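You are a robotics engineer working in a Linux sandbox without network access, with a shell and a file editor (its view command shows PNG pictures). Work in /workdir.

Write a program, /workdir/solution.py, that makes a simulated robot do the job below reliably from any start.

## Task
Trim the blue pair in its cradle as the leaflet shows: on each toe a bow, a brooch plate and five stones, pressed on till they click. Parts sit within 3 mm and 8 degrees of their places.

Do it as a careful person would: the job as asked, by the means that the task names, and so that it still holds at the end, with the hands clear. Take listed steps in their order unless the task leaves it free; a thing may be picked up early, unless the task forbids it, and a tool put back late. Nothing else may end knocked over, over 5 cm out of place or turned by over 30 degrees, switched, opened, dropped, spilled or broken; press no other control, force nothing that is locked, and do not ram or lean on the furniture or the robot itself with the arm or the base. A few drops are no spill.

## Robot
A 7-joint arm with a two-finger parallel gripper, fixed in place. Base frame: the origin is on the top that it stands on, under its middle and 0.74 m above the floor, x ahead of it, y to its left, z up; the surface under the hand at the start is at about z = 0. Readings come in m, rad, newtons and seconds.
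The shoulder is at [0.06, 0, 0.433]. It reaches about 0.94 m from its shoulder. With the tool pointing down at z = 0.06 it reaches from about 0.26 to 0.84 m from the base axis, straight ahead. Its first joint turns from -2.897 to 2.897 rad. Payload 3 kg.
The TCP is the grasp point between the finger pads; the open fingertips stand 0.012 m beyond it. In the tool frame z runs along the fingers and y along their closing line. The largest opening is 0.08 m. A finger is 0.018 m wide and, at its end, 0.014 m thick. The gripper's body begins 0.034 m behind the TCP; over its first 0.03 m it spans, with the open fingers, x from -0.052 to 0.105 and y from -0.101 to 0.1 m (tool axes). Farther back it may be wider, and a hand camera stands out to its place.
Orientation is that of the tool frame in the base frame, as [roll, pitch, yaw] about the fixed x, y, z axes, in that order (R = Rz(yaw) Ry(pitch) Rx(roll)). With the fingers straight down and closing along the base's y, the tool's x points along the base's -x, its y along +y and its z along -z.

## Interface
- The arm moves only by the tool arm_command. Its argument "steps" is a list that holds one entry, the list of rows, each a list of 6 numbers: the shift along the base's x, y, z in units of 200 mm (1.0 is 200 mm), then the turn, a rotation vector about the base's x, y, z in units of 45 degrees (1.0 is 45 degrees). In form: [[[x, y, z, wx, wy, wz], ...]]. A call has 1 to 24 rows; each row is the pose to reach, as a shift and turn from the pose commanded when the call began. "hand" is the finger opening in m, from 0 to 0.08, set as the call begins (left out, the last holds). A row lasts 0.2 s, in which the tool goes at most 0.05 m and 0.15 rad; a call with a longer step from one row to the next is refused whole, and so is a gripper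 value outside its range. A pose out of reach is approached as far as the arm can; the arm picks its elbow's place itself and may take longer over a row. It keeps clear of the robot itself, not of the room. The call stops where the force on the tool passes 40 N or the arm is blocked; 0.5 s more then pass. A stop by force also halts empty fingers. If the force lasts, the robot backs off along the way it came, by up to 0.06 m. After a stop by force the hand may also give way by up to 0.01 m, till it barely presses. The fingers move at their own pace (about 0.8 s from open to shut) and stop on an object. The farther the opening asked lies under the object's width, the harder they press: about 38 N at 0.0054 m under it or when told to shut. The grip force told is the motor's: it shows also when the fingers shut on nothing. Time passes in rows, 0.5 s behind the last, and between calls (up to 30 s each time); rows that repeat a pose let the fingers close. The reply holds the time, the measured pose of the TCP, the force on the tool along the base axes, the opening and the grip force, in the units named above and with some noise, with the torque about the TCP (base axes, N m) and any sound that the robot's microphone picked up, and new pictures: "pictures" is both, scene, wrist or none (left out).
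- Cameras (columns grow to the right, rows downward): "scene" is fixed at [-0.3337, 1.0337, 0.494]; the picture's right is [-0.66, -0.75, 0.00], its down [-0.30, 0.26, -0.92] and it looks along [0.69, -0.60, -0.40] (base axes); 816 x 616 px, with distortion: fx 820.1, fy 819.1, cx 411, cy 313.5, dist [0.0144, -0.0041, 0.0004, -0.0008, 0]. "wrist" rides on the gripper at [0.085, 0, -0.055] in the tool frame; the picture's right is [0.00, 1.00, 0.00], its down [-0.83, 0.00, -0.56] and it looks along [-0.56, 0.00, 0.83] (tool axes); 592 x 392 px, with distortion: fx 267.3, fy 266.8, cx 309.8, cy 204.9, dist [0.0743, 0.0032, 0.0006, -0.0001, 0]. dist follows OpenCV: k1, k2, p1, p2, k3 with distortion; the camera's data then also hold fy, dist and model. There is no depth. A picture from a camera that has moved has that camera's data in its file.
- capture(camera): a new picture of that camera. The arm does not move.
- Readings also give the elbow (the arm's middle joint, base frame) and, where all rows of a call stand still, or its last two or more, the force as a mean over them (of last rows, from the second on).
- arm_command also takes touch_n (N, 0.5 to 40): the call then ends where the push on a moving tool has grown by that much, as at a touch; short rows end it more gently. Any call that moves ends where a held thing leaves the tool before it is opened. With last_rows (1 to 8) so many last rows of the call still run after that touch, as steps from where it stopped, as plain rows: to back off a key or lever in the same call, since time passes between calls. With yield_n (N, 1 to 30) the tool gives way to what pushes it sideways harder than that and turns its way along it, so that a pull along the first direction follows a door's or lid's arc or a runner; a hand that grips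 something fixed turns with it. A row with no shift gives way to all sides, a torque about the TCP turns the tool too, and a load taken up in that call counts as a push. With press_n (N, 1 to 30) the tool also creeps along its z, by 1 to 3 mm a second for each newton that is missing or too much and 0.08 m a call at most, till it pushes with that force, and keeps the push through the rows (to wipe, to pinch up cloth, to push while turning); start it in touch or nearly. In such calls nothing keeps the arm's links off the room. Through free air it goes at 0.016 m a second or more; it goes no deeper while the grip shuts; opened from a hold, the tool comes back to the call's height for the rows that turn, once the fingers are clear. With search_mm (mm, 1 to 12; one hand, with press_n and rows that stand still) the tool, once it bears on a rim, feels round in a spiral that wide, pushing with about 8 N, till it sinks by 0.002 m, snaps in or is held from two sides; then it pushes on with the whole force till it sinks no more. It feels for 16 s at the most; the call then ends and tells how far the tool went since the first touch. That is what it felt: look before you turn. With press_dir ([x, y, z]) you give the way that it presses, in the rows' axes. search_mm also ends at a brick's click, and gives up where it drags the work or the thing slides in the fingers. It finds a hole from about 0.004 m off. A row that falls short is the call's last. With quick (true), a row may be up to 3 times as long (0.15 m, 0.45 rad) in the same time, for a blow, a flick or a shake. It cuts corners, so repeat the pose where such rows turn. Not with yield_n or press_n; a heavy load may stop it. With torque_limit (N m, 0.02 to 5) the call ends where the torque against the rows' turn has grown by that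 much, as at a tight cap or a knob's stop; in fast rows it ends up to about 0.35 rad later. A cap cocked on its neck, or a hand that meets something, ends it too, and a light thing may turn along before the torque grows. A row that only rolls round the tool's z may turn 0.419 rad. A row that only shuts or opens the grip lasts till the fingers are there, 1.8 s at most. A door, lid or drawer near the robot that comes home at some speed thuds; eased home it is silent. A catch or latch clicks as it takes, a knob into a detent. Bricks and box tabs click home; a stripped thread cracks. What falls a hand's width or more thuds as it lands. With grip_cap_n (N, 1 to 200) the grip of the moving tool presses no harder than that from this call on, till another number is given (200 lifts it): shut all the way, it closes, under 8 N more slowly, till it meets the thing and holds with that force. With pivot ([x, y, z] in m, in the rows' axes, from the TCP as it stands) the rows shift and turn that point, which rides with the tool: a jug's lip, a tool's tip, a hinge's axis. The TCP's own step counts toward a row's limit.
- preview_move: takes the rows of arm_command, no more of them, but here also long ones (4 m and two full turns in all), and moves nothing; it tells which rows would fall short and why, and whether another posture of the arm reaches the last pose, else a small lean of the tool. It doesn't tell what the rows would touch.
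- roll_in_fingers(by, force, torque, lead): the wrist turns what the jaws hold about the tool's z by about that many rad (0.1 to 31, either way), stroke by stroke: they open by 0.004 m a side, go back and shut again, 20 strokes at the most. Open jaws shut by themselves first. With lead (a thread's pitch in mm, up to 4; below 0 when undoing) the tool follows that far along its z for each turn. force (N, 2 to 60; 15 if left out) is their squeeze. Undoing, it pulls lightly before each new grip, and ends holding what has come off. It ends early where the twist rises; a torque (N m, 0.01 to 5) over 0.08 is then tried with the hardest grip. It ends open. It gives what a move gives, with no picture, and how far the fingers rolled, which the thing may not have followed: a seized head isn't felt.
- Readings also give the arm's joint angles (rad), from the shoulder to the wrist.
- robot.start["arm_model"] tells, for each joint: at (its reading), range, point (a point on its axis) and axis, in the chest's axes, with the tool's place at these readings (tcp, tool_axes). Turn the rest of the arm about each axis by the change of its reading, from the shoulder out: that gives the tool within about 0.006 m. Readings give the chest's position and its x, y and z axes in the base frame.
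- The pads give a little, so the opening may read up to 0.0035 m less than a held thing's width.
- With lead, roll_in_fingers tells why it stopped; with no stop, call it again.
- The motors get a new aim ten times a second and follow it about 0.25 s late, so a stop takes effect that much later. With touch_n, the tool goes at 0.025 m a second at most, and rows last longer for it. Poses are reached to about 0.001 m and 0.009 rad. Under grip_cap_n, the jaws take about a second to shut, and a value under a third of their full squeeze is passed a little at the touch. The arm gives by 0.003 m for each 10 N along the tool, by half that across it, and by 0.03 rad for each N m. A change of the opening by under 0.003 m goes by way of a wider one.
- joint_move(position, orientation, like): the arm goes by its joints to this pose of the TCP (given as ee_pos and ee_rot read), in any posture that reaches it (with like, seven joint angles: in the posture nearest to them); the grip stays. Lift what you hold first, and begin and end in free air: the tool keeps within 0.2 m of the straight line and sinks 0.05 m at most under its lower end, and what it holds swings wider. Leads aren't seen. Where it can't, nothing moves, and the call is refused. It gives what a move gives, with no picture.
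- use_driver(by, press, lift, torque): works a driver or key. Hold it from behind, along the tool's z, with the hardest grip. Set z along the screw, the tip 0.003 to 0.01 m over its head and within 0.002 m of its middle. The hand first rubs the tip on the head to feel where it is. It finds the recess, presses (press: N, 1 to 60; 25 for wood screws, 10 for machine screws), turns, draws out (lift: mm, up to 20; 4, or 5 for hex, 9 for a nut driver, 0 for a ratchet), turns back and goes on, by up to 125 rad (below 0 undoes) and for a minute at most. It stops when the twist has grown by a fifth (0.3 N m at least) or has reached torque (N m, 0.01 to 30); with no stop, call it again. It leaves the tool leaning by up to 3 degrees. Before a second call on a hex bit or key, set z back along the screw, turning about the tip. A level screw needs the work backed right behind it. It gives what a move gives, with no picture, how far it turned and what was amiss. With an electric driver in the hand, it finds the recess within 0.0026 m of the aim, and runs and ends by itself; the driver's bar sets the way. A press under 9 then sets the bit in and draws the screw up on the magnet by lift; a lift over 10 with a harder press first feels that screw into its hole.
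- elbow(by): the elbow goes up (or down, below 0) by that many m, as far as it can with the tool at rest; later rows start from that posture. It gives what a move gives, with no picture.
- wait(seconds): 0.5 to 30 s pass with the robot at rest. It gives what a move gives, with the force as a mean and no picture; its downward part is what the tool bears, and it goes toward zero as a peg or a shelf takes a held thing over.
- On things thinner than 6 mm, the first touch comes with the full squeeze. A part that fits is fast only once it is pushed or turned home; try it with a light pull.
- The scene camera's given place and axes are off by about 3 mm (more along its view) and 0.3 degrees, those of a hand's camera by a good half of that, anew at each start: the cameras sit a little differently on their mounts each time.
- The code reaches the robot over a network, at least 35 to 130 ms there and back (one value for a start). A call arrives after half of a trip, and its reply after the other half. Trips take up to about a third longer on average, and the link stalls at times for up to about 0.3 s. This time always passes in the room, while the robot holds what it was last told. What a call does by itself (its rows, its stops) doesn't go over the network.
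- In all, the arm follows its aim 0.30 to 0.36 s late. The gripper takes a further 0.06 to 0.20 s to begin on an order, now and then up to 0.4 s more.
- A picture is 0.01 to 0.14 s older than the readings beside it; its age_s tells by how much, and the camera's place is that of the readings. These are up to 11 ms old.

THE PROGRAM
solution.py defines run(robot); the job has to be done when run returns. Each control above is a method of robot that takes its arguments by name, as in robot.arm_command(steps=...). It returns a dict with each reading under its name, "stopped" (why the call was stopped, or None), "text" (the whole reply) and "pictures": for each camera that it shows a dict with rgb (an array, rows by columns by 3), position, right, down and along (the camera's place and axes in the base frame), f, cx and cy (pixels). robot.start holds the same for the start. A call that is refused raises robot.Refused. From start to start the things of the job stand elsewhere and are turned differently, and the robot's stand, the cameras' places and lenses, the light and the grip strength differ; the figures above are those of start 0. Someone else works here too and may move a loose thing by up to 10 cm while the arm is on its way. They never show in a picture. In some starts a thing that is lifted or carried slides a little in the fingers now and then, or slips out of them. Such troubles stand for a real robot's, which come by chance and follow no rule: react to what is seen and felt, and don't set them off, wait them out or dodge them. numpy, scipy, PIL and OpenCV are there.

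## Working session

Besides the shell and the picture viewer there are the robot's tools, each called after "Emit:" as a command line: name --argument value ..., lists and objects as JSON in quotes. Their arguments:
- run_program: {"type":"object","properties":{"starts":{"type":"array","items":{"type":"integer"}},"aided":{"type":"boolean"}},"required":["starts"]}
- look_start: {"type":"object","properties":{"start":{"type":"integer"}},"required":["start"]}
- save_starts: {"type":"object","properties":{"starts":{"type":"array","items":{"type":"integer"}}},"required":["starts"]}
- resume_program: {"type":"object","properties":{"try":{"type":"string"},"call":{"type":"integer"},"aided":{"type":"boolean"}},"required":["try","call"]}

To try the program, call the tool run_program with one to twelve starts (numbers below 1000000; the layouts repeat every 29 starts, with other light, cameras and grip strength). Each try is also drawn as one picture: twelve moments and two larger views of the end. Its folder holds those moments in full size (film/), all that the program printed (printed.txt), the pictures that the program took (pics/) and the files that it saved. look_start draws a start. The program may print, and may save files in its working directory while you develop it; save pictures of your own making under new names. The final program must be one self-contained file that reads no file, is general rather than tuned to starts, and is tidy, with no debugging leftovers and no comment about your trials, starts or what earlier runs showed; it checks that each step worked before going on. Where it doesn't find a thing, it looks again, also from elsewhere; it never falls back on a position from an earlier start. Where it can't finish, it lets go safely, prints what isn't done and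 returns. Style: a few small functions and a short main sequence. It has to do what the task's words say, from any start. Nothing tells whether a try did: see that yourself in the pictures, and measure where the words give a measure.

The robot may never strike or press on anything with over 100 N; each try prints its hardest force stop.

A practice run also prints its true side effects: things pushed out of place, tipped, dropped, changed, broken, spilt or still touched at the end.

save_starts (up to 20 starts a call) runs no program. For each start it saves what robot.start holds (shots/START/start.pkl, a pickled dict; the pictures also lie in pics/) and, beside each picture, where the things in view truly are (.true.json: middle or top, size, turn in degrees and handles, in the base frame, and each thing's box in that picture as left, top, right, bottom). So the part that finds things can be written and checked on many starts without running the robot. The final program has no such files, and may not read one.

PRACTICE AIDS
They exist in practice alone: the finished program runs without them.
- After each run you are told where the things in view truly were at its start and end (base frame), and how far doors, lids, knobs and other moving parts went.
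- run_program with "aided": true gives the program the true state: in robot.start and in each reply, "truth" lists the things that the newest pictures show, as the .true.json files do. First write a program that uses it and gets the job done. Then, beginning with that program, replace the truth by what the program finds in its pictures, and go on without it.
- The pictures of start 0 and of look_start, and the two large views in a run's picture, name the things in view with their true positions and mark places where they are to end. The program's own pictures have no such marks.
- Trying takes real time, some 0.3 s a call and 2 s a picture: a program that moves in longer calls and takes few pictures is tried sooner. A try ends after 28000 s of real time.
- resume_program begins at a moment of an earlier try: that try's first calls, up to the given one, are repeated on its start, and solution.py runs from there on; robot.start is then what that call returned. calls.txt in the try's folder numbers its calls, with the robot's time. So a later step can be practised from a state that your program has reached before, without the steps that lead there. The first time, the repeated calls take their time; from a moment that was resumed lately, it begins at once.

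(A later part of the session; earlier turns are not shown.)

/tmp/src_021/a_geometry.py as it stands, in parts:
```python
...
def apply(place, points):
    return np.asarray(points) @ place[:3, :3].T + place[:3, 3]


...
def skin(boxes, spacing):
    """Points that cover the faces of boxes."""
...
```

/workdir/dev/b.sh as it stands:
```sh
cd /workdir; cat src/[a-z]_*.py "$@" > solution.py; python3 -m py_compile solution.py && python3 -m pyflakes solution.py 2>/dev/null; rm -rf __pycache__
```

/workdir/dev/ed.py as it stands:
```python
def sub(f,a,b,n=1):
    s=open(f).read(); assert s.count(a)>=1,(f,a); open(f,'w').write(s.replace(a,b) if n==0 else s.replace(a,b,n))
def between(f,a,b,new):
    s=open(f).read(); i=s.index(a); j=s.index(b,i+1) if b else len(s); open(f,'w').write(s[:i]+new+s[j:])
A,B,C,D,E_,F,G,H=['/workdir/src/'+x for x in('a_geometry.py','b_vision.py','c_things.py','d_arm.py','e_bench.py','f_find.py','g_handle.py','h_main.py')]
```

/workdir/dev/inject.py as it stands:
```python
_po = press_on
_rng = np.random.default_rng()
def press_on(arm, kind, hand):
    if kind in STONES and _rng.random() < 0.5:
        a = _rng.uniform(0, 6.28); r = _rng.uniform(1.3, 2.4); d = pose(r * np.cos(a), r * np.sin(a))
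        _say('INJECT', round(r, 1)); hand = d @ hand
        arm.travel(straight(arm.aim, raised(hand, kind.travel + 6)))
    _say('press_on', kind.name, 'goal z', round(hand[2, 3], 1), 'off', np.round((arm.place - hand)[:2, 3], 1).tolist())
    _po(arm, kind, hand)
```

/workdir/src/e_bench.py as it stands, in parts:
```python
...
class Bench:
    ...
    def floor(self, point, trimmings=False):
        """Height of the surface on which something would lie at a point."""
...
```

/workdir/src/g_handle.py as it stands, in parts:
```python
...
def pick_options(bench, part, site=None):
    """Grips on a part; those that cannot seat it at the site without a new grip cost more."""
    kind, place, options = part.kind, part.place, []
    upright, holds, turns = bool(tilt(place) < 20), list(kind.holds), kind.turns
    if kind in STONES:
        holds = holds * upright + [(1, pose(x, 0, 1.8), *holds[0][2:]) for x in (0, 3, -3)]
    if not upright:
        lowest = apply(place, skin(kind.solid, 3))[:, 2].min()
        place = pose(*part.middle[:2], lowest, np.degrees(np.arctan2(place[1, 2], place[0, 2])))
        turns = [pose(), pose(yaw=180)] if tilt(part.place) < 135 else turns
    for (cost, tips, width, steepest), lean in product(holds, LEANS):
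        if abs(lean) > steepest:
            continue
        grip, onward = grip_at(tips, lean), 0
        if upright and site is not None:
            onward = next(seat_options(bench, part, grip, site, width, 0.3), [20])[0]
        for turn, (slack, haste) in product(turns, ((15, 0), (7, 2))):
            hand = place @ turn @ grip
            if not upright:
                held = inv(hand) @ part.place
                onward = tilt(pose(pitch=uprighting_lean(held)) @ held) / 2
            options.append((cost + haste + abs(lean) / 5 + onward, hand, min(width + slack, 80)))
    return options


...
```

```bash
cd /workdir; cat src/d_arm.py src/e_bench.py
```

```text
# ---------------------------------------------------------------- the arm

SHOULDER = np.array([60.0, 0.0, 433.0])
STRETCH = (217.0, 716.0)    # least and greatest distance from the shoulder to the wrist
UPPER_ARM, FOREARM = 326.6, 392.8
LEAST_BEND = -27.0          # of the hand against the forearm
TWIST = (-142.0, 232.0)     # range of the hand's yaw against the arm's direction
EASY_TWIST = (-95.0, 185.0)
TIP = 12.3                  # the fingertips stand this far beyond the hand's origin
GIVE = np.array([0.15, 0.15, 0.3])  # mm per N
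FINGER = np.vstack([skin([box((-9, 9), (0, 14), (-TIP, 8))], 4.5),
                    skin([box((-11, 11), (4, 28), (14, 34))], 10)])
BODY = np.vstack([skin([box((-23, 23), (-102, 102), (33, 110)), box((23, 53), (-26, 26), (43, 85)),
                        box((-103, -70), (-26, 26), (45, 90)),
                        box((-115, -100), (-26, 26), (63, 90))], 16),
                  skin([pillar(0, 0, 52, (110, 160)), pillar(0, 0, 100, (160, 260))], 35)])


def fingers(opening):
    finger = FINGER + (0, opening / 2, 0)
    return finger, finger * (1, -1, 1)


def wrist_point(hand):
    """Where the wrist's axes cross, measured from the shoulder."""
    up = hand[:3, 2]
    flange = hand[:3, 3] + 207 * up - SHOULDER
    outward = flange * (1, 1, 0)
    outward -= up * (outward @ up)
    return flange - 88 * outward / norm(outward)


def overreach(hand):
    """1 where a pose is too far for the arm, -1 where it is too near, else 0."""
    wrist = wrist_point(hand)
    stretch = norm(wrist)
    if not STRETCH[0] <= stretch <= STRETCH[1]:
        return np.sign(stretch - STRETCH[0])
    corner = np.arccos((stretch ** 2 + FOREARM ** 2 - UPPER_ARM ** 2) / (2 * stretch * FOREARM))
    forearm = np.degrees(np.arccos(wrist[2] / stretch) + corner) + 12.1
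    lean = np.degrees(np.arcsin(hand[:2, 2] @ wrist[:2] / norm(wrist[:2])))
    return -1 if 180 + lean - forearm < LEAST_BEND else 0


def polar(hand):
    """Azimuth, radius, height, twist, pitch and roll."""
    x, y, _ = hand[:3, 3] - SHOULDER
    azimuth, (yaw, pitch, roll) = np.degrees(np.arctan2(y, x)), angles(hand)
    return np.array([azimuth, np.hypot(x, y), hand[2, 3], yaw - azimuth, pitch, roll])


def from_polar(azimuth, radius, z, twist, pitch, roll):
    """That pose, drawn in or pushed out as far as the arm's reach asks."""
    outward = np.array([np.cos(np.radians(azimuth)), np.sin(np.radians(azimuth)), 0])
    hand = pose(*(SHOULDER + radius * outward)[:2], z, azimuth + twist, pitch, roll)
    for _ in range(100):
        excess = overreach(hand)
        if not excess:
            break
        hand[:3, 3] -= 2 * excess * outward
    return hand


def spaced(corners, stride):
    """Polar poses that lead from corner to corner, round the robot, at most a stride apart."""
    line = [corners[0]]
    for start, end in zip(corners, corners[1:]):
        change = end - start
        way = np.hypot(np.radians(change[0]) * max(start[1], end[1]), norm(change[1:3]))
        count = int(max(way, 5 * norm([change[0] + change[3], *change[4:]])) / stride) + 1
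        line += [start + change * (k + 1) / count for k in range(count)]
    return np.array(line)


def straight(start, end, stride=36.0):
    count = int(max(norm(end[:3, 3] - start[:3, 3]) / stride, norm(turn_between(start, end)) / 7.5))
    return [blend(start, end, (k + 1) / (count + 1)) for k in range(count + 1)]


class Arm:
    """The robot's controls in terms of absolute hand poses."""

    def __init__(self, robot):
        self.robot, self.clicked = robot, False
        self.load, self.load_bias = None, pose()    # the held part, and how it seemed misplaced
        self.note(robot.start)
        self.start = self.aim = self.place
        self.mount = inv(self.place) @ View.given_eye(robot.start['pictures']['wrist'])

    def note(self, reply):
        tool = Rotation.from_euler('xyz', reply['ee_rot']).as_matrix()
        self.place = frame(tool * (-1, 1, -1), 1000 * np.array(reply['ee_pos']))
        self.width = 1000 * reply['grip_width']
        self.wrist = -np.degrees(reply['joint angles'][6])
        self.contorted = abs(reply['joint angles'][2]) > 1.2
        self.clicked |= any(line.startswith('heard') and ('snap' in line or 'click' in line)
                            for line in reply['text'].splitlines())
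        self.reply = reply

    def load_parts(self):
        """Points on each box of what the fingers hold, in the hand's frame."""
        load = self.load
        boxes = load.kind.solid if load else ()
        return [apply(load.local, skin([block], 4 + load.kind.radius / 8)) for block in boxes]

    def view(self, blanked=True):
        """The wrist's latest picture, by default without the fingers and what they hold."""
        view = View(self.reply['pictures']['wrist'], self.place @ self.mount)
        for points in (*fingers(self.width), *self.load_parts()) if blanked else ():
            view.hide(apply(self.place, points))
        return view

    def polar(self, hand):
        """Polar pose with the twist by which the wrist gets there."""
        values = polar(hand)
        nearest = wrapped(values[3], self.wrist - 180)
        values[3] = nearest if TWIST[0] < nearest < TWIST[1] else wrapped(nearest, -135)
        return values

    def effort(self, hand):
        """How unwelcome a pose is, for the wrist's way and strain and for nearness to the base."""
        _, radius, _, twist, _, _ = self.polar(hand)
        strain = abs(twist - np.clip(twist, *EASY_TWIST))
        return abs(twist - self.wrist) / 120 + strain / 8 + max(0, 320 - radius) / 30

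    def rows(self, path):
        rows, last = [], np.zeros(3)
        for hand in path:
            turn = turn_between(self.aim, hand)
            last = min(turn, turn * (1 - 360 / max(norm(turn), 1e-6)), key=lambda t: norm(t - last))
            rows.append([*(hand[:3, 3] - self.aim[:3, 3]) / 200, *last / 45])
        return [np.array(rows).tolist()]

    def can_follow(self, path):
        path = path[::-1][::1 + len(path) // 24][::-1]
        return 'fall short' not in self.robot.preview_move(steps=self.rows(path))['text']

    def follow(self, path, opening=None, picture=False, **options):
        """Go through the poses; False where something ended the motion early."""
        if opening is not None:
            options['hand'] = opening / 1000
        chunks = -(-len(path) // 24)
        for k in range(chunks):
            part = path[k * len(path) // chunks:(k + 1) * len(path) // chunks]
            pictures = 'wrist' if picture and k == chunks - 1 else 'none'
            self.note(self.robot.arm_command(steps=self.rows(part), pictures=pictures, **options))
            ended = bool(self.reply['stopped']) or 'out of reach' in self.reply['text']
            self.aim = self.place if ended or 'press_n' in options else part[-1]
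            if ended:
                return False
        return True

    def travel(self, path, opening=None, picture=False):
        """Follow a path through free air and come to rest."""
        if not self.follow(path + [path[-1]] * 2, opening, picture):
            raise Setback(f"the arm was stopped: {self.reply['stopped'] or 'out of reach'}")
        self.mind_load()
        strayed = norm(self.place[:3, 3] - self.aim[:3, 3]) > 2.5
        self.aim = blend(self.aim, self.place, 1 if strayed else 0.25)

    @property
    def lost_load(self):
        return self.load is not None and self.width < 4

    def mind_load(self):
        if self.lost_load:
            raise Setback(f'the {self.load.kind.name} has slipped out')

    def home_in(self, goal, weights=(1, 1, 0), tries=2):
        """Correct what is left between the hand and a pose that it has gone to."""
        for _ in range(tries):
            if norm((self.place - goal)[:3, 3] * weights) > 0.8:
                self.aim = blend(self.aim, self.place, 0.5)
                self.travel(straight(self.aim, goal))

    def ease(self):
        """Give way until the hand no longer presses on anything."""
        self.follow([self.aim] * 2)
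        force = np.array(self.reply['wrist_force'])
        if norm(force) > 3:
            self.follow([pose(*GIVE * force) @ self.aim] * 3)
        self.aim = self.place

    def feel_to(self, goal, force, stride=2.0):
        """Go slowly towards a pose; False if the hand met that force first."""
        arrived = self.follow(straight(self.aim, goal, stride), touch_n=force)
        self.mind_load()
        return arrived

    def press(self, force, **search):
        """Push down until the hand sinks no more."""
        for _ in range(4):
            height = self.place[2, 3]
            self.follow([self.aim] * 6, press_n=force, press_dir=[0, 0, -1], **search)
            self.mind_load()
            if search or self.clicked or height - self.place[2, 3] < 1.5:
                break

    def rise(self, height, picture=False):
        self.travel(straight(self.aim, raised(self.aim, height), 10), picture=picture)

    def grip(self, opening, picture=False):
        self.follow([self.aim] * 2, opening, picture)

    def reset_posture(self):
        """Bring elbow and forearm back into the arm's plane, with the hand ending where it is."""
        with suppress(self.robot.Refused):
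            if abs(self.reply['joint angles'][4]) > 0.4:
                self.note(self.robot.elbow(by=0.4))
            azimuth, _, _, twist, _, _ = np.radians(self.polar(self.place))
            self.note(self.robot.joint_move(position=self.reply['ee_pos'],
                                            orientation=self.reply['ee_rot'],
                                            like=[azimuth, 0, 0, 2.5, 0, 0.6, -twist]))
        self.aim = self.place


# ---------------------------------------------------------------- moving about the bench

ROOM = Kind('table and robot stand', MAT.shape,
            [box((-2000, 2000), (-2000, 2000), (-50, 0)), box((-210, 155), (-125, 220), (0, 102)),
             pillar(*SHOULDER[:2], 105, (0, 540))])
HEARSAY = 0.36              # score of a thing that is not in sight where it last was
MARGINS = np.array([0, 4, 8, 14, 24, 34])   # room that a way may keep from the things
STRIDE = 18.5               # between the poses at which a way is checked; a row takes two


class Bench:
    """The arm, the things known to be on the table, and collision-free moves among them."""

    def __init__(self, robot):
        self.arm = Arm(robot)
        self.things = [Thing(ROOM, pose())]
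        self.barren = []    # points that have yielded nothing, or nothing more

    def loose(self, *kinds):
        return [thing for thing in self.things if thing.kind in kinds and thing.parent is None]

    def forget(self, things):
        self.things = [thing for thing in self.things if thing not in things]

    def doubts(self, point):
        return sum(norm(spot[:2] - point[:2]) < 15 for spot in self.barren)

    def floor(self, point, trimmings=False):
        """Height of the surface on which something would lie at a point."""
        tops, fixed = [0.0], [thing for thing in self.things if isinstance(thing.parent, Thing)]
        for thing in self.loose(MAT, RACK, CRADLE) + fixed * trimmings:
            boxes = thing.kind.solid
            under = gaps(boxes, apply(inv(thing.place), point))[0] < 0
            tops += list(thing.place[2, 3] + (boxes[:, 2] + boxes[:, 5])[under])
        return round(max(tops), 1)

    @contextmanager
    def expecting(self, things):
        """Reckon for a while with things that are not there yet."""
        self.things += things
        try:
            yield
        finally:
            self.forget(things)

    def obstacles(self, ignored=()):
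        return [thing for thing in self.things
                if thing not in ignored and thing.parent is not self.arm and thing.score > HEARSAY]

    def gauge(self, ignored=(), most=5.0):
        """A function that tells how far points keep from the obstacles: in all, and sideways."""
        solids = [(inv(thing.place), thing.kind.solid) for thing in self.obstacles(ignored)]
        bounds = [apply(thing.place, thing.kind.corners) for thing in self.obstacles(ignored)]
        lows = np.array([corners.min((0, 1)) for corners in bounds]) - 2 * most
        highs = np.array([corners.max((0, 1)) for corners in bounds]) + 2 * most

        def clearance(points):
            least, sideways = most, most
            for k in np.flatnonzero(((points.max(0) > lows) & (points.min(0) < highs)).all(1)):
                near = points[points[:, 2] < highs[k, 2]]
                near = near[((near > lows[k]) & (near < highs[k])).all(1)]
                if len(near):
                    plan, height = gaps(solids[k][1], apply(solids[k][0], near))
                    least = np.maximum(plan, height).min(initial=least)
                    sideways = plan[height < 0.3].min(initial=sideways)
            return least, sideways
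        return clearance

    def sight_room(self, point, view, ignored=()):
        """How far the line from a point towards a camera keeps from the obstacles."""
        ray = view.eye[:3, 3] - point
        return self.gauge(ignored)(point + np.outer(np.arange(0, 250, 4), ray / norm(ray)))[0]

    def relief(self):
        """A function that tells how far points must rise to keep each margin from the obstacles."""
        def cells(points):
            return np.rint(points[:, :2] / 2 + 600).astype(np.int32)

        tops = np.zeros((1200, 1200), np.float32)
        blocks = [corners for thing in self.obstacles()
                  for corners in apply(thing.place, thing.kind.corners)]
        for corners in sorted(blocks, key=lambda corners: corners[:, 2].max()):
            cv2.fillConvexPoly(tops, cv2.convexHull(cells(corners)), corners[:, 2].max())
        maps = np.dstack([cv2.dilate(tops, np.ones((m + 1, m + 1))) + int(m) for m in MARGINS])

        def rises(points):
            column, row = np.clip(cells(points), 0, 1199).T
            return np.maximum((maps[row, column] - points[:, 2:]).max(0), 0)
        return rises

    def moving_points(self, opening=None, loaded=True):
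        """The hand and its load, in the hand's frame."""
        load = self.arm.load_parts() if loaded else ()
        return np.vstack([BODY, *fingers(opening or self.arm.width), *load])

    def courses(self, goal):
        """Corners of the ways to a pose: direct, wide of the base and, with a load, round the toes."""
        start, end = self.arm.polar(self.arm.aim), self.arm.polar(goal)
        detours = [[]]
        if apart(self.arm.aim, goal) > 60 or abs(end[3] - start[3]) > 30:
            detours += [[((start[0] + end[0]) / 2, 450)]] * (int(min(start[1], end[1])) < 400)
            for cradle in self.loose(CRADLE) if self.arm.load else ():
                side = apply(inv(cradle.place), goal[:3, 3])[1]
                front, left, right = (polar(cradle.place @ pose(-165, y))[:2]
                                      for y in (side, -160, 160))
                detours += [[front], [left], [right], [left, front], [right, front]]
        for detour in detours:
            plan = np.array([start[:2], *detour, end[:2]])
            way = np.cumsum(np.r_[0, norm(np.diff(plan, axis=0) * (7, 1), axis=1) + 1])
            corners = start + np.outer(way / way[-1], end - start)
            corners[:, :2] = plan
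            if self.arm.load:
                corners[:, 2] = min(start[2], end[2])
            yield corners

    def route(self, goal, opening=None):
        """Rows that lead to a pose with room to spare; a load is kept low."""
        arm, rises = self.arm, self.relief()
        points = self.moving_points(max(opening or 0, arm.width))
        start, end = arm.polar(arm.aim), arm.polar(goal)

        def headroom(values, margin):
            lifts = rises(apply(from_polar(*values), points))
            shortage = np.maximum(margin - MARGINS, 0) + np.maximum(lifts - 280, 0)
            k = np.argmin(shortage + lifts / 40)
            return shortage[k], values[2] + min(lifts[k], 280)

        least, best = np.inf, None
        for corners in self.courses(goal):
            line = spaced(corners, STRIDE)
            inward = np.minimum(np.arange(len(line)), np.arange(len(line))[::-1])
            margins = np.minimum(4 + 5 * inward, 24 if arm.load else 34)
            for _ in range(2):
                shortage, line[:, 2] = np.array(list(map(headroom, line, margins))).T
            line[[0, -1], 2] = np.maximum(line[[0, -1], 2], (start[2], end[2]))
            height = ndimage.maximum_filter1d(line[:, 2], 3)
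            line[:, 2] = np.minimum(np.maximum.accumulate(height),
                                    np.maximum.accumulate(height[::-1])[::-1])
            cost = (1 + shortage + np.maximum(0, 320 - line[:, 1]) / 25
                    + (line[:, 2] / (80 if arm.load else 400)) ** 2).sum()
            if cost < least:
                least, best = cost, line
        up, down = spaced([start, best[0]], 2 * STRIDE), spaced([best[-1], end], 2 * STRIDE)
        across = spaced([*best[:-1:2], best[-1]], 2.2 * STRIDE)
        climbs, sinks = best[0, 2] > start[2] + 1, best[-1, 2] > end[2] + 1
        rows = [*up[1:]] * int(climbs) + [*across[int(not climbs):]] + [*down] * int(sinks)
        return [from_polar(*values) for values in rows]

    def withdraw(self):
        """Back away upwards into an easy posture."""
        arm = self.arm
        arm.follow(self.route(from_polar(polar(arm.aim)[0], 450, 330, 45, 0, 0)))
        if arm.place[2, 3] > 200:
            arm.reset_posture()

    def go(self, goal, opening=None, picture=False):
        path = self.route(goal, opening)
        if not self.arm.can_follow(path):
            self.withdraw()
            path = self.route(goal, opening)
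        self.arm.travel(path, opening, picture)

    def ranked(self, options, least, ample, ignored=(), loaded=False):
        """Those (cost, hand pose, opening) that are in reach and free, the best first.

        The hand must keep the least clearance, and should keep an ample one sideways.
        """
        clearance, queue = self.gauge(ignored, ample), []
        points = cache(lambda opening: self.moving_points(opening, loaded))
        for number, (cost, hand, _) in enumerate(options):
            if not overreach(hand):
                heappush(queue, (cost + self.arm.effort(hand), number, False))
        while queue:
            cost, number, checked = heappop(queue)
            _, hand, opening = options[number]
            if checked:
                yield cost, hand, opening
                continue
            room, sideways = clearance(apply(hand, points(opening)))
            if room >= least:
                heappush(queue, (cost + 12 * (1 - sideways / ample) ** 2, number, True))

    def choose(self, ranked, purpose):
        """The first of some ranked options that the arm can really take: hand pose and opening."""
        for _, hand, opening in islice(ranked, 12):
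            _, radius, _, twist, _, _ = self.arm.polar(hand)
            plain = tilt(hand) < 3 and radius > 350 and EASY_TWIST[0] < twist < EASY_TWIST[1]
            if plain or self.arm.can_follow(self.route(hand)):
                return hand, opening
        raise Setback(f'the hand finds no room to {purpose}')

    def look(self, point, height, slant, yaw=None, lean=0, sides=(0,)):
        """The wrist's view of a point from a height above it, a slant off the vertical."""
        if self.arm.contorted and not self.arm.load:
            self.withdraw()
        options, opening = [], None if self.arm.load else 80
        for turn, tip, extra, side in product(range(0, 360, 15), (0, 12, -12, 25),
                                              (1, 1.25, 1.6, 2.2), sides):
            eye = np.array([-height * np.tan(np.radians(slant)), side, height])
            hand = (pose(*point, (yaw or 0) + turn, tip) @ pose(*extra * eye, pitch=lean)
                    @ pose(*-self.arm.mount[:3, 3]))
            astray = 0 if yaw is None else abs(wrapped(turn)) / 15
            options.append((astray + abs(tip) / 8 + 10 * (extra - 1), hand, opening))
        hand, _ = self.choose(self.ranked(options, 8, 15, loaded=True), 'look')
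        self.go(hand, opening, picture=True)
        return self.arm.view()
```

```bash
cd /workdir; cat src/f_find.py; cat dev/log.py; cat dev/x1.py
```

```text
# ---------------------------------------------------------------- finding things

CLOSE = 100                 # height from which small parts are looked at
ALOFT = 55                  # what lies higher than this lies on a shoe
WORK_AREA = (400, 620)      # about the middle of the mat
STATIONS = list(product((-230, 70), (-340, 0, 340)))


def matches(views, kind, about, reach, least, yaws=None):
    """Where the views show a kind of thing, as (score, pose, view), the best first."""
    step, yaws = max(kind.step, 3), kind.yaws if yaws is None else yaws
    found = [(score, place, view) for view in views
             for score, place in scan(view, kind.shape, about, reach, step, yaws, least)]
    return sorted(found, key=lambda match: -match[0])


def find(views, kind, about, reach, yaws=None):
    """The pose of the one large thing of a kind."""
    for _, place, _ in matches(views, kind, about, reach, 0.2, yaws)[:3]:
        place, quality = fit(kind.shape, place, views, (10, 10, 0, 2), 2 * kind.step)
        if quality > 0.4:
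            return place
    raise Setback(f'the {kind.name} is not in view')


def find_mat(views, about):
    place = find(views, MAT, about, (450, 450))
    return place if place[:2, 0] @ place[:2, 3] > 0 else place @ pose(yaw=180)


def overviews(bench, mat):
    return [bench.look(mat[:3, 3], 600, 5, heading(mat), lean) for lean in (30, 14)]


def note_lead(bench, kind, score, place, view):
    """Note a match as a loose thing, unless something known holds that spot or hides it."""
    point, size = place[:3, 3], kind.solid[0, 2] + kind.solid[0, 5]
    ray = (view.eye[:3, 3] - point) / (view.eye[2, 3] - point[2])
    floor = bench.floor(point)
    middle = point + ray * (floor + 0.7 * size * (kind in STONES) - point[2])
    if bench.sight_room(np.r_[middle[:2], floor + 5], view) > 3.5:
        doubt = bench.doubts(middle) + (kind in STONES and floor > MAT_TOP)
        bench.things.append(Thing(kind, pose(*middle[:2], floor, heading(place)), None,
                                  score * 0.3 ** doubt))


def take_stock(bench, views):
    """Replace what is known of the loose things by what some wide views show."""
    for thing in bench.loose(MAT, LEAFLET):
        thing.seen_at(fit(thing.kind.shape, thing.place, views, (3, 3, 0, 0.3), 8)[0])
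    mat, cradle = bench.loose(MAT)[0].place, bench.loose(CRADLE)[0]
    place = find(views, CRADLE, raised(mat, MAT_TOP), WORK_AREA)
    if np.abs(place - cradle.place).max() > 6 or abs(angles(inv(place) @ cradle.place)[0]) > 2:
        cradle.seen_at(place)
    earlier = [thing for thing in bench.loose(BOW, PLATE, *STONES) if thing.score >= HEARSAY]
    bench.forget(bench.loose(RACK, *SHOES, BOW, PLATE, *STONES))
    for kinds, level, most in ((SHOES, 9, 1), ([RACK], 9, 1), ([BOW], 18, 2), ([PLATE], 18, 2)):
        found = [(kind, *match) for kind in kinds
                 for match in matches(views, kind, raised(mat, level), WORK_AREA, 0.4)]
        for kind, *match in sorted(found, key=lambda match: -match[1]):
            known = sum(thing.kind is kind for thing in bench.things)
            if known < most + sum(thing.score < 0.3 for thing in bench.loose(kind)):
                note_lead(bench, kind, *match)
    for kind, colour, weight in ((GREEN_STONE, GREEN, 1), (PINK_STONE, PINK, 1),
                                 (PINK_STONE, GOLD, 0.4)):
        found = [(weight * score, place, view) for view in views
                 for score, place in spots(view, colour, raised(mat, 18), WORK_AREA, 0.25 / weight)]
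        for match in sorted(found, key=lambda match: -match[0]):
            note_lead(bench, kind, *match)
    for thing in earlier:
        if all(norm(thing.middle - seen.middle) > 20 or seen.score < HEARSAY
               for seen in bench.loose(thing.kind)):
            bench.things.append(Thing(thing.kind, thing.place, None, HEARSAY))


def survey(bench, closely=False):
    mat = bench.loose(MAT)[0].place
    if closely:
        views = [bench.look(apply(mat, (x, y, MAT_TOP)), 330, 15, lean=12) for x, y in STATIONS]
    else:
        views = overviews(bench, mat)
    take_stock(bench, views)


def calibrate(bench):
    """Find how the wrist camera really sits, by looking at the cradle from three sides."""
    arm, cradle = bench.arm, bench.loose(CRADLE)[0]
    views = [bench.look(cradle.middle, 190, 30, polar(cradle.place)[0] + twist)
             for twist in (-70, 45, 160)]
    place = cradle.place
    for reach in (7, 2):
        place, quality = fit(CRADLE.shape, place, views, (5, 5, 0.5, 2), reach,
                             mount_slack=(3, 3, 3, 0.3, 0.3, 0.3))
    if quality < 0.45:
        raise Setback('the cradle was not seen clearly')
    cradle.seen_at(place)
    bench.barren += [*apply(place, STICKERS)]
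    arm.mount = inv(arm.place) @ views[-1].eye


def explore(bench, attempt):
    """Find the mat, the leaflet, the cradle and the parts."""
    azimuth = polar(bench.arm.start)[0] + (0, 40, -40)[attempt % 3]
    ahead = pose(*SHOULDER[:2], yaw=azimuth) @ pose(380)
    mat = find_mat([bench.look(ahead[:3, 3], 650, 3, azimuth, 26)], ahead)
    views = overviews(bench, mat)
    mat = find_mat(views, mat)
    leaflet = find(views[1:], LEAFLET, mat @ pose(200), (40, 400), yaws=[0])
    cradle = find(views, CRADLE, raised(mat, MAT_TOP), WORK_AREA)
    bench.things[1:] = [Thing(MAT, mat), Thing(LEAFLET, leaflet), Thing(CRADLE, cradle)]
    take_stock(bench, views)
    calibrate(bench)
    survey(bench)


def sightings(bench, view, kinds, point, reach):
    """The loose small parts that a close view shows about a point, the clearest first."""
    def levels(centre, spread):
        return {bench.floor(centre + (x, y, 0), trimmings)
                for x, y in product((-spread, 0, spread), repeat=2)
                for trimmings in {False, bool(point[2] > ALOFT)}}

    found = []
    for kind, level in product(kinds, levels(point, reach / 2) | levels(point, 5)):
        for shape, yaws, rest in [(kind.shape, kind.yaws, pose()), *kind.fallen]:
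            for score, place in scan(view, shape, pose(*point[:2], level), (reach, reach),
                                     kind.step / 1.5, yaws, 0.5, close=True)[:4]:
                place, quality = fit(shape, place, [view], (2, 2, 0, 8), 2.5)
                wary = level > ALOFT or bench.doubts(place[:3, 3])
                if score + quality > (1.5 if wary else 1.15) and level in levels(place[:3, 3], 4):
                    found.append(Thing(kind, place @ rest, None, score + quality))
    distinct = [thing for thing in bench.things if thing.kind in kinds and thing.parent]
    for thing in sorted(found, key=lambda thing: -thing.score):
        if (bench.sight_room(thing.middle + (0, 0, 5), view, bench.loose(*kinds)) > -3 and
                all(norm(thing.middle - seen.middle) > 1.8 * thing.kind.radius for seen in distinct)):
            distinct.append(thing)
    return [thing for thing in distinct if thing.parent is None]


def examine_small(bench, lead):
    """Put what a close look shows in the place of a lead and of its neighbours.

    Off the mat, where unknown things may stand, the hand keeps high until a part has shown.
    """
    kinds, point = STONES if lead.kind in STONES else [lead.kind], lead.middle
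    for height in [1.7 * CLOSE] * (bench.floor(point) < MAT_TOP) + [CLOSE]:
        view = bench.look(point, height, 20)
        for thing in bench.loose(MAT, RACK):
            thing.seen_at(fit(thing.kind.shape, thing.place, [view], (1.5, 1.5, 0, 0.2), 4)[0])
        found = sightings(bench, view, kinds, point, 40)
        if not found:
            break
    bench.forget([thing for thing in bench.loose(*kinds) if norm(thing.middle - point) < 33
                  or any(norm(thing.middle - seen.middle) < 18 for seen in found)])
    bench.things += found
    return [thing for thing in found if norm(thing.middle - point) < 25]


def askew(bench, part):
    """How far a bow or plate is turned on its post."""
    return wrapped(4 * (heading(part.place) - heading(bench.loose(CRADLE)[0].place))) / 4


def check_host(bench, host, views):
    """Measure where the cradle, or a part on it, is."""
    shape = np.vstack([host.kind.shape] + [moved(thing.kind.shape, thing.local)
                                           for thing in bench.things
                                           if thing.parent is host and thing.kind in STONES])
    on_post = host.kind in (BOW, PLATE)
    yaws = np.array([-8, 0, 8]) - askew(bench, host) if on_post else [0]
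    place, quality = max((fit(shape, host.place @ pose(yaw=yaw), views, (2, 2, 0, 1 + 3 * on_post), 4)
                          for yaw in yaws), key=lambda found: found[1])
    if quality < 0.3:
        raise Setback(f'the {host.kind.name} is not where it was')
    if host.kind is not CRADLE or apart(place, host.place) > 1.5:
        host.seen_at(place)


def inspect(bench, host):
    if host.kind is CRADLE:
        view = bench.look(host.middle, 220, 20)
    else:
        view = bench.look(np.r_[host.place[:2, 3], bench.floor(host.place[:3, 3], True) - 10],
                          CLOSE, 18)
    check_host(bench, host, [view])


def shoe_views(bench, place):
    return [bench.look(apply(place, (55, 0, 45)), 150, slant, heading(place)) for slant in (22, 38)]


def fit_shoe(views, kind, place):
    found = matches(views, kind, place, (25, 25), 0.4, yaws=range(-16, 17, 2))
    place = fit(kind.shape, found[0][1] if found else place, views, (4, 4, 4, 3, 3, 2), 6)[0]
    return fit(kind.shape, place, views, (2, 2, 2, 2, 2, 2))


def examine_shoe(bench, lead):
    """Put what a close look shows in the place of a lead: which shoe it is and how it stands."""
    views = shoe_views(bench, lead.place)
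    fits = {kind: fit_shoe(views, kind, lead.place) for kind in SHOES}
    kind = max(SHOES, key=lambda kind: fits[kind][1] + 0.05 * (kind is lead.kind))
    place, quality = fits[kind]
    if quality < 0.5:
        return []
    for other in bench.loose(kind):
        other.kind = lead.kind
    floors = {bench.floor(apply(place, (x, y, 0))) for x, y in ((0, -25), (0, 25), (158, 0))}
    level = fit(kind.shape, pose(*place[:2, 3], max(floors), heading(place)), views, (3, 3, 0, 2), 5)
    lead.kind, lead.local = kind, level[0] if len(floors) == 1 and level[1] > quality - 0.15 else place
    return [lead]


def locate(bench, kind):
    """A loose part of a kind, as a close look has just shown it."""
    def promise(thing):
        if thing.kind is not kind:
            return 0.5 * thing.score * (thing.score < 0.7)
        return min(thing.score, 0.7) + (thing.place[2, 3] > ALOFT)

    for _ in range(5):
        leads = bench.loose(*STONES) if kind in STONES else bench.loose(kind)
        lead = max(leads, default=None,
                   key=lambda thing: promise(thing) - abs(polar(thing.place)[1] - 480) / 2000)
        if lead is None or promise(lead) == 0:
            break
        found = examine_shoe(bench, lead) if kind in SHOES else examine_small(bench, lead)
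        for thing in found:
            if thing.kind is kind:
                return thing
        if not found:
            bench.barren.append(lead.place[:3, 3])
            bench.forget([lead])
            if lead.score > 0.5:
                break
    raise Setback(f'no {kind.name} was found')




# ---- dev logging
import warnings as _w; _w.simplefilter('ignore')
import pickle as _pk, sys as _sys, time as _time, functools as _ft
_out = None; _tap = None
def _say(*a):
    _out.write(f"[{len(_tap.log)-1} {_tap.log[-1][2].get('t', 0):.0f}] " + ' '.join(str(x) for x in a) + '\n'); _out.flush()
def _six(p): return np.round(np.r_[p[:3, 3], angles(p)], 1).tolist()
class _Tap:
    def __init__(s, robot):
        s._r = robot; s.start = robot.start; s.Refused = robot.Refused; s.log = [('start', {}, s._slim(robot.start))]; s.n = 0
    @staticmethod
    def _slim(r):
        r = dict(r); P = r.get('pictures') or {}
        r['pictures'] = {k: dict(p, rgb=cv2.imencode('.png', p['rgb'])[1]) for k, p in P.items()}
        if 'truth' in r: r['text'] = '\n'.join(l for l in r['text'].split('\n') if not l.startswith('truth'))
        return r
    def __getattr__(s, name):
        def call(**kw):
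            r = getattr(s._r, name)(**kw); s.log.append((name, kw, s._slim(r)))
            if name == 'arm_command':
                x = [l[:110] for l in r['text'].split('\n') if l.startswith(('heard', 'the tool went', 'out of reach'))]
                if r['stopped'] or x or 'press_n' in kw: _say('    .', (r['stopped'] or '')[:70], x, 'z', round(1000 * r['ee_pos'][2], 1), 'F', r['wrist_force'], 'w', r['grip_width'])
            elif name == 'preview_move' and 'fall short' in r['text']: _say('    preview', r['text'][:100].replace('\n', ' '))
            elif name in ('joint_move', 'elbow'): _say('   ', name, s.log[-2][2].get('joint angles'), r['joint angles'])
            return r
        return call
def _trace(name, show):
    f = globals()[name]
    @_ft.wraps(f)
    def g(*a, **k):
        t = _time.process_time()
        try: r = f(*a, **k)
        except Setback as e:
            if not getattr(e, 'said', 0): _say('SETBACK in', name, e); e.said = 1
            raise
        m = show(r, *a, **k)
        if m is not None: _say(name, m, f'({_time.process_time()-t:.0f}s)' if _time.process_time() - t > 2 else '')
        return r
    globals()[name] = g
def _things(b, *a): return '; '.join(f'{t.kind.name[:5]} {np.round(t.place[:3,3]).astype(int).tolist()} {heading(t.place):.0f} s{t.score:.2f}' for t in b.things[1:] if t.parent is None and t.score > 0.36)
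_depth = [0]
_fit = fit
def fit(shape, place, views, slack, *a, **k):
    r = _fit(shape, place, views, slack, *a, **k); who = _sys._getframe(1).f_code.co_name
    _tap.log[-1][1].setdefault('fits', []).append((who, shape.astype(np.float32), place, r[0], r[1], views[-1].eye))
    if who not in ('sightings', 'examine_small'): _say('   fit', who, _six(inv(place) @ r[0]), f'q{r[1]:.2f}')
    return r
_trace('take_stock', lambda r, b, v: _things(b))
_trace('calibrate', lambda r, b: _six(b.arm.mount))
_trace('sightings', lambda r, *a: [(t.kind.name[:5], np.round(t.middle, 1).tolist(), round(tilt(t.place)), round(float(t.score), 2)) for t in r])
_trace('locate', lambda r, b, k: (k.name, _six(r.place)))
_trace('pick', lambda r, b, p, s=None: (_six(inv(p.local)), 'w', round(b.arm.width, 1), 'polar', np.round(b.arm.polar(b.arm.place)).tolist(), 'grip', b.arm.reply['grip_force']))
_trace('check_load', lambda r, a: ('SLID', _six(inv(a.load.local))) if r else None)
for _n in ('verify_shoe', 'verify_trimming'): _trace(_n, lambda r, b, p, s: 'FAILED' if r is None else _six(inv(s.host.part.place) @ r))
_trace('set_down', lambda r, b: _six(b.arm.place))
_trace('seat', lambda r, b, s: (_six(s), 'hand', _six(b.arm.place), 'twist', round(b.arm.wrist)))
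_trace('do_step', lambda r, b, s, a: 'DONE %d %s' % (sum(x.part is not None for x in s), b.things and [x.name for x in s if x.part][-1]))
_trace('turn_square', lambda r, b, p, l: (p.kind.name, round(askew(b, p), 1))); _trace('straighten', lambda r, b, P, l, a: [round(askew(b, p), 1) for p in P])
_trace('hemmed_in', lambda r, b, s, h: _six(s.place) if r else None); _trace('explore', lambda r, b, a: 'DONE'); _trace('recover', lambda r, b: ''); _trace('survey', lambda r, b, **k: None)
_run = run
def run(robot):
    global _out, _tap
    _out = open('out.txt', 'w'); _tap = _Tap(robot)
    globals()['print'] = lambda *a: _say('PRINT', *a) if str(a[0]).startswith('Setback') else _sys.stdout.write(' '.join(map(str, a))[:70] + '\n')
    try: _run(_tap)
    finally:
        _pk.dump(_tap.log, open('tap.pkl', 'wb')); print('cpu', round(_time.process_time()), 'calls', len(_tap.log))
import sys; sys.path.insert(0,'/workdir/dev')
from lib import *
rng=np.random.default_rng(0)
def mk(i):
    st=pickle.load(open(f'/workdir/shots/{i}/start.pkl','rb'))
    class R: pass
    r=R(); r.start=st; b=Bench(r)
    F,T=table_frame(i)
    b.things+= [Thing(MAT,F@pose(345,224)@pose(yaw=0)),Thing(LEAFLET,F@pose(545,438))]+truths(T)
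    return b,F
def steps(b,path):
    P=[b.arm.aim]+path
    return max(norm(p[:3,3]-q[:3,3]) for p,q in zip(P,P[1:])), max(np.radians(norm(turn_between(p,q))) for p,q in zip(P,P[1:]))
def worst(b,path):
    c=b.gauge((),40); pts=b.moving_points(); P=[b.arm.aim]+path
    return min(c(apply(blend(p,q,s),pts))[0] for p,q in zip(P,P[1:]) for s in (0.25,0.5,0.75,1))
def put(b,h):
    b.arm.aim=b.arm.place=h; b.arm.wrist=wrapped(polar(h)[3],-135)
if __name__=='__main__':
  for i in map(int,sys.argv[1:]):
    b,F=mk(i); cr=b.loose(CRADLE)[0]; cst=Step('c',CRADLE); cst.part=cr
    out=[]
    for s in leaflet_steps(cst):
        
        if not b.loose(s.kind): continue
        part=b.loose(s.kind)[0]; site=s.host.part.place@s.slot; t=time.time()
        try:
            _,hand,op=next(b.ranked(pick_options(b,part,site),0.3,5,ignored=[part]))
        except StopIteration: print(i,s.name,'NO GRIP'); b.forget([part]); continue
        t1=time.time(); b.arm.width=80
        hover=raised(hand,12 + 0.25 * part.kind.radius + 8 * (part.kind is GREEN_STONE))
        p=b.route(hover,op); s1=steps(b,p); b.arm.width=op; w1=worst(b,p); n1=len(p)
        put(b,hand); b.arm.width=op-15 ; part.hand_to(b.arm); b.arm.load=part; put(b,raised(hand,25))
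        o=next(seat_options(b,s.kind,inv(part.local),site,b.arm.width),None)
        if o is None: print(i,s.name,'NO SEAT'); break
        t2=time.time(); hv=raised(o[1],s.kind.travel+6); p=b.route(hv); t3=time.time(); s2=steps(b,p); w2=worst(b,p)
        print(i,s.name[:14],f'opt {t1-t:.1f}s | go n{n1} {s1[0]:.0f} {s1[1]:.2f} clr {w1:.0f} | carry n{len(p)} {s2[0]:.0f} {s2[1]:.2f} clr {w2:.0f} zmax {max(h[2,3] for h in p):.0f} {t3-t2:.1f}s')
        put(b,hv); q=b.route(hv); assert len(q), 'empty'
        part.parent=s.host.part; part.local=s.slot; s.part=part; b.arm.load=None; put(b,raised(o[1],50))
```

```bash
cd /workdir; python3 - <<'E'
import sys; sys.path.insert(0,'dev')
from ed import *
sub(G,"lowest = apply(place, skin(kind.solid, 3))[:, 2].min()","lowest = max(apply(place, skin(kind.solid, 3))[:, 2].min(), bench.floor(part.middle))")
E
sh dev/b.sh dev/log.py; time python3 dev/z6.py
```

```text
[('pink stone', array([310.7, 373.2,  15.4]), 133, np.float64(1.93))] 0.6570491790771484
38.765273931584886 [307.8 375.1  25.6 145.4 -22.    0. ] 65.99999999999999
28 plate r 808 (12, array([ -0.3,   0.3,  11.8, 135. , -22. ,   0. ]), 64)
28 plate r 841 (14, array([ -0.2,   0.2,  12.2, -45. ,  32. ,   0. ]), 64)
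   bow on the left shoe 0 (13, array([  0. ,   0. ,  13.5, 180. ,   0. ,   0. ]), 80)
   bow on the right shoe 0 (13, array([  0. ,   0. ,  13.5, 180. ,   0. ,   0. ]), 80)
   brooch plate on the left shoe 8 (0, array([-0. ,  0. ,  9.8, 90. ,  0. ,  0. ]), 52)
   brooch plate on the right shoe 8 (0, array([ 0. ,  0. ,  9.8, 90. ,  0. ,  0. ]), 52)
27 plate r 674 (3, array([ -0. ,   0. ,   9.8, -90. ,   0. ,   0. ]), 52)
27 plate r 714 (3, array([ -0. ,   0. ,   9.8, -90. ,   0. ,   0. ]), 52)
   bow on the left shoe 0 (14, array([ 0. ,  0. , 13.5,  0. ,  0. ,  0. ]), 80)
   bow on the right shoe 0 (13, array([ 0. ,  0. , 13.5,  0. ,  0. ,  0. ]), 80)
   brooch plate on the left shoe 8 (2, array([-0. , -0. ,  9.8, 90. ,  0. ,  0. ]), 52)
   brooch plate on the right shoe 8 (0, array([ 0. ,  0. ,  9.8, 90. ,  0. ,  0. ]), 52)
0 plate r 749 (1, array([  0. ,   0. ,   9.8, -90. ,   0. ,   0. ]), 52)
0 plate r 782 (12, array([  -0.3,   -0.3,   11.8, -135. ,  -22. ,    0. ]), 64)
   bow on the left shoe 0 (13, array([  0. ,   0. ,  13.5, 180. ,   0. ,   0. ]), 80)
   bow on the right shoe 0 (13, array([  0. ,   0. ,  13.5, 180. ,   0. ,   0. ]), 80)
   brooch plate on the left shoe 8 (0, array([ 0. ,  0. ,  9.8, 90. ,  0. ,  0. ]), 52)
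   brooch plate on the right shoe 8 (0, array([ 0. ,  0. ,  9.8, 90. ,  0. ,  0. ]), 52)/workdir/dev/lib.py:8: RuntimeWarning: invalid value encountered in cast
  im=np.ascontiguousarray(np.clip(up(view.rgb,f)*gain,0,255).astype(np.uint8))

real	0m5.770s
user	0m5.073s
sys	0m0.719s
```

```bash
cd /workdir; sh dev/b.sh dev/log.py dev/inject.py; python3 -c "import ast;ast.parse(open('solution.py').read())"
```

```text
(no output)
```

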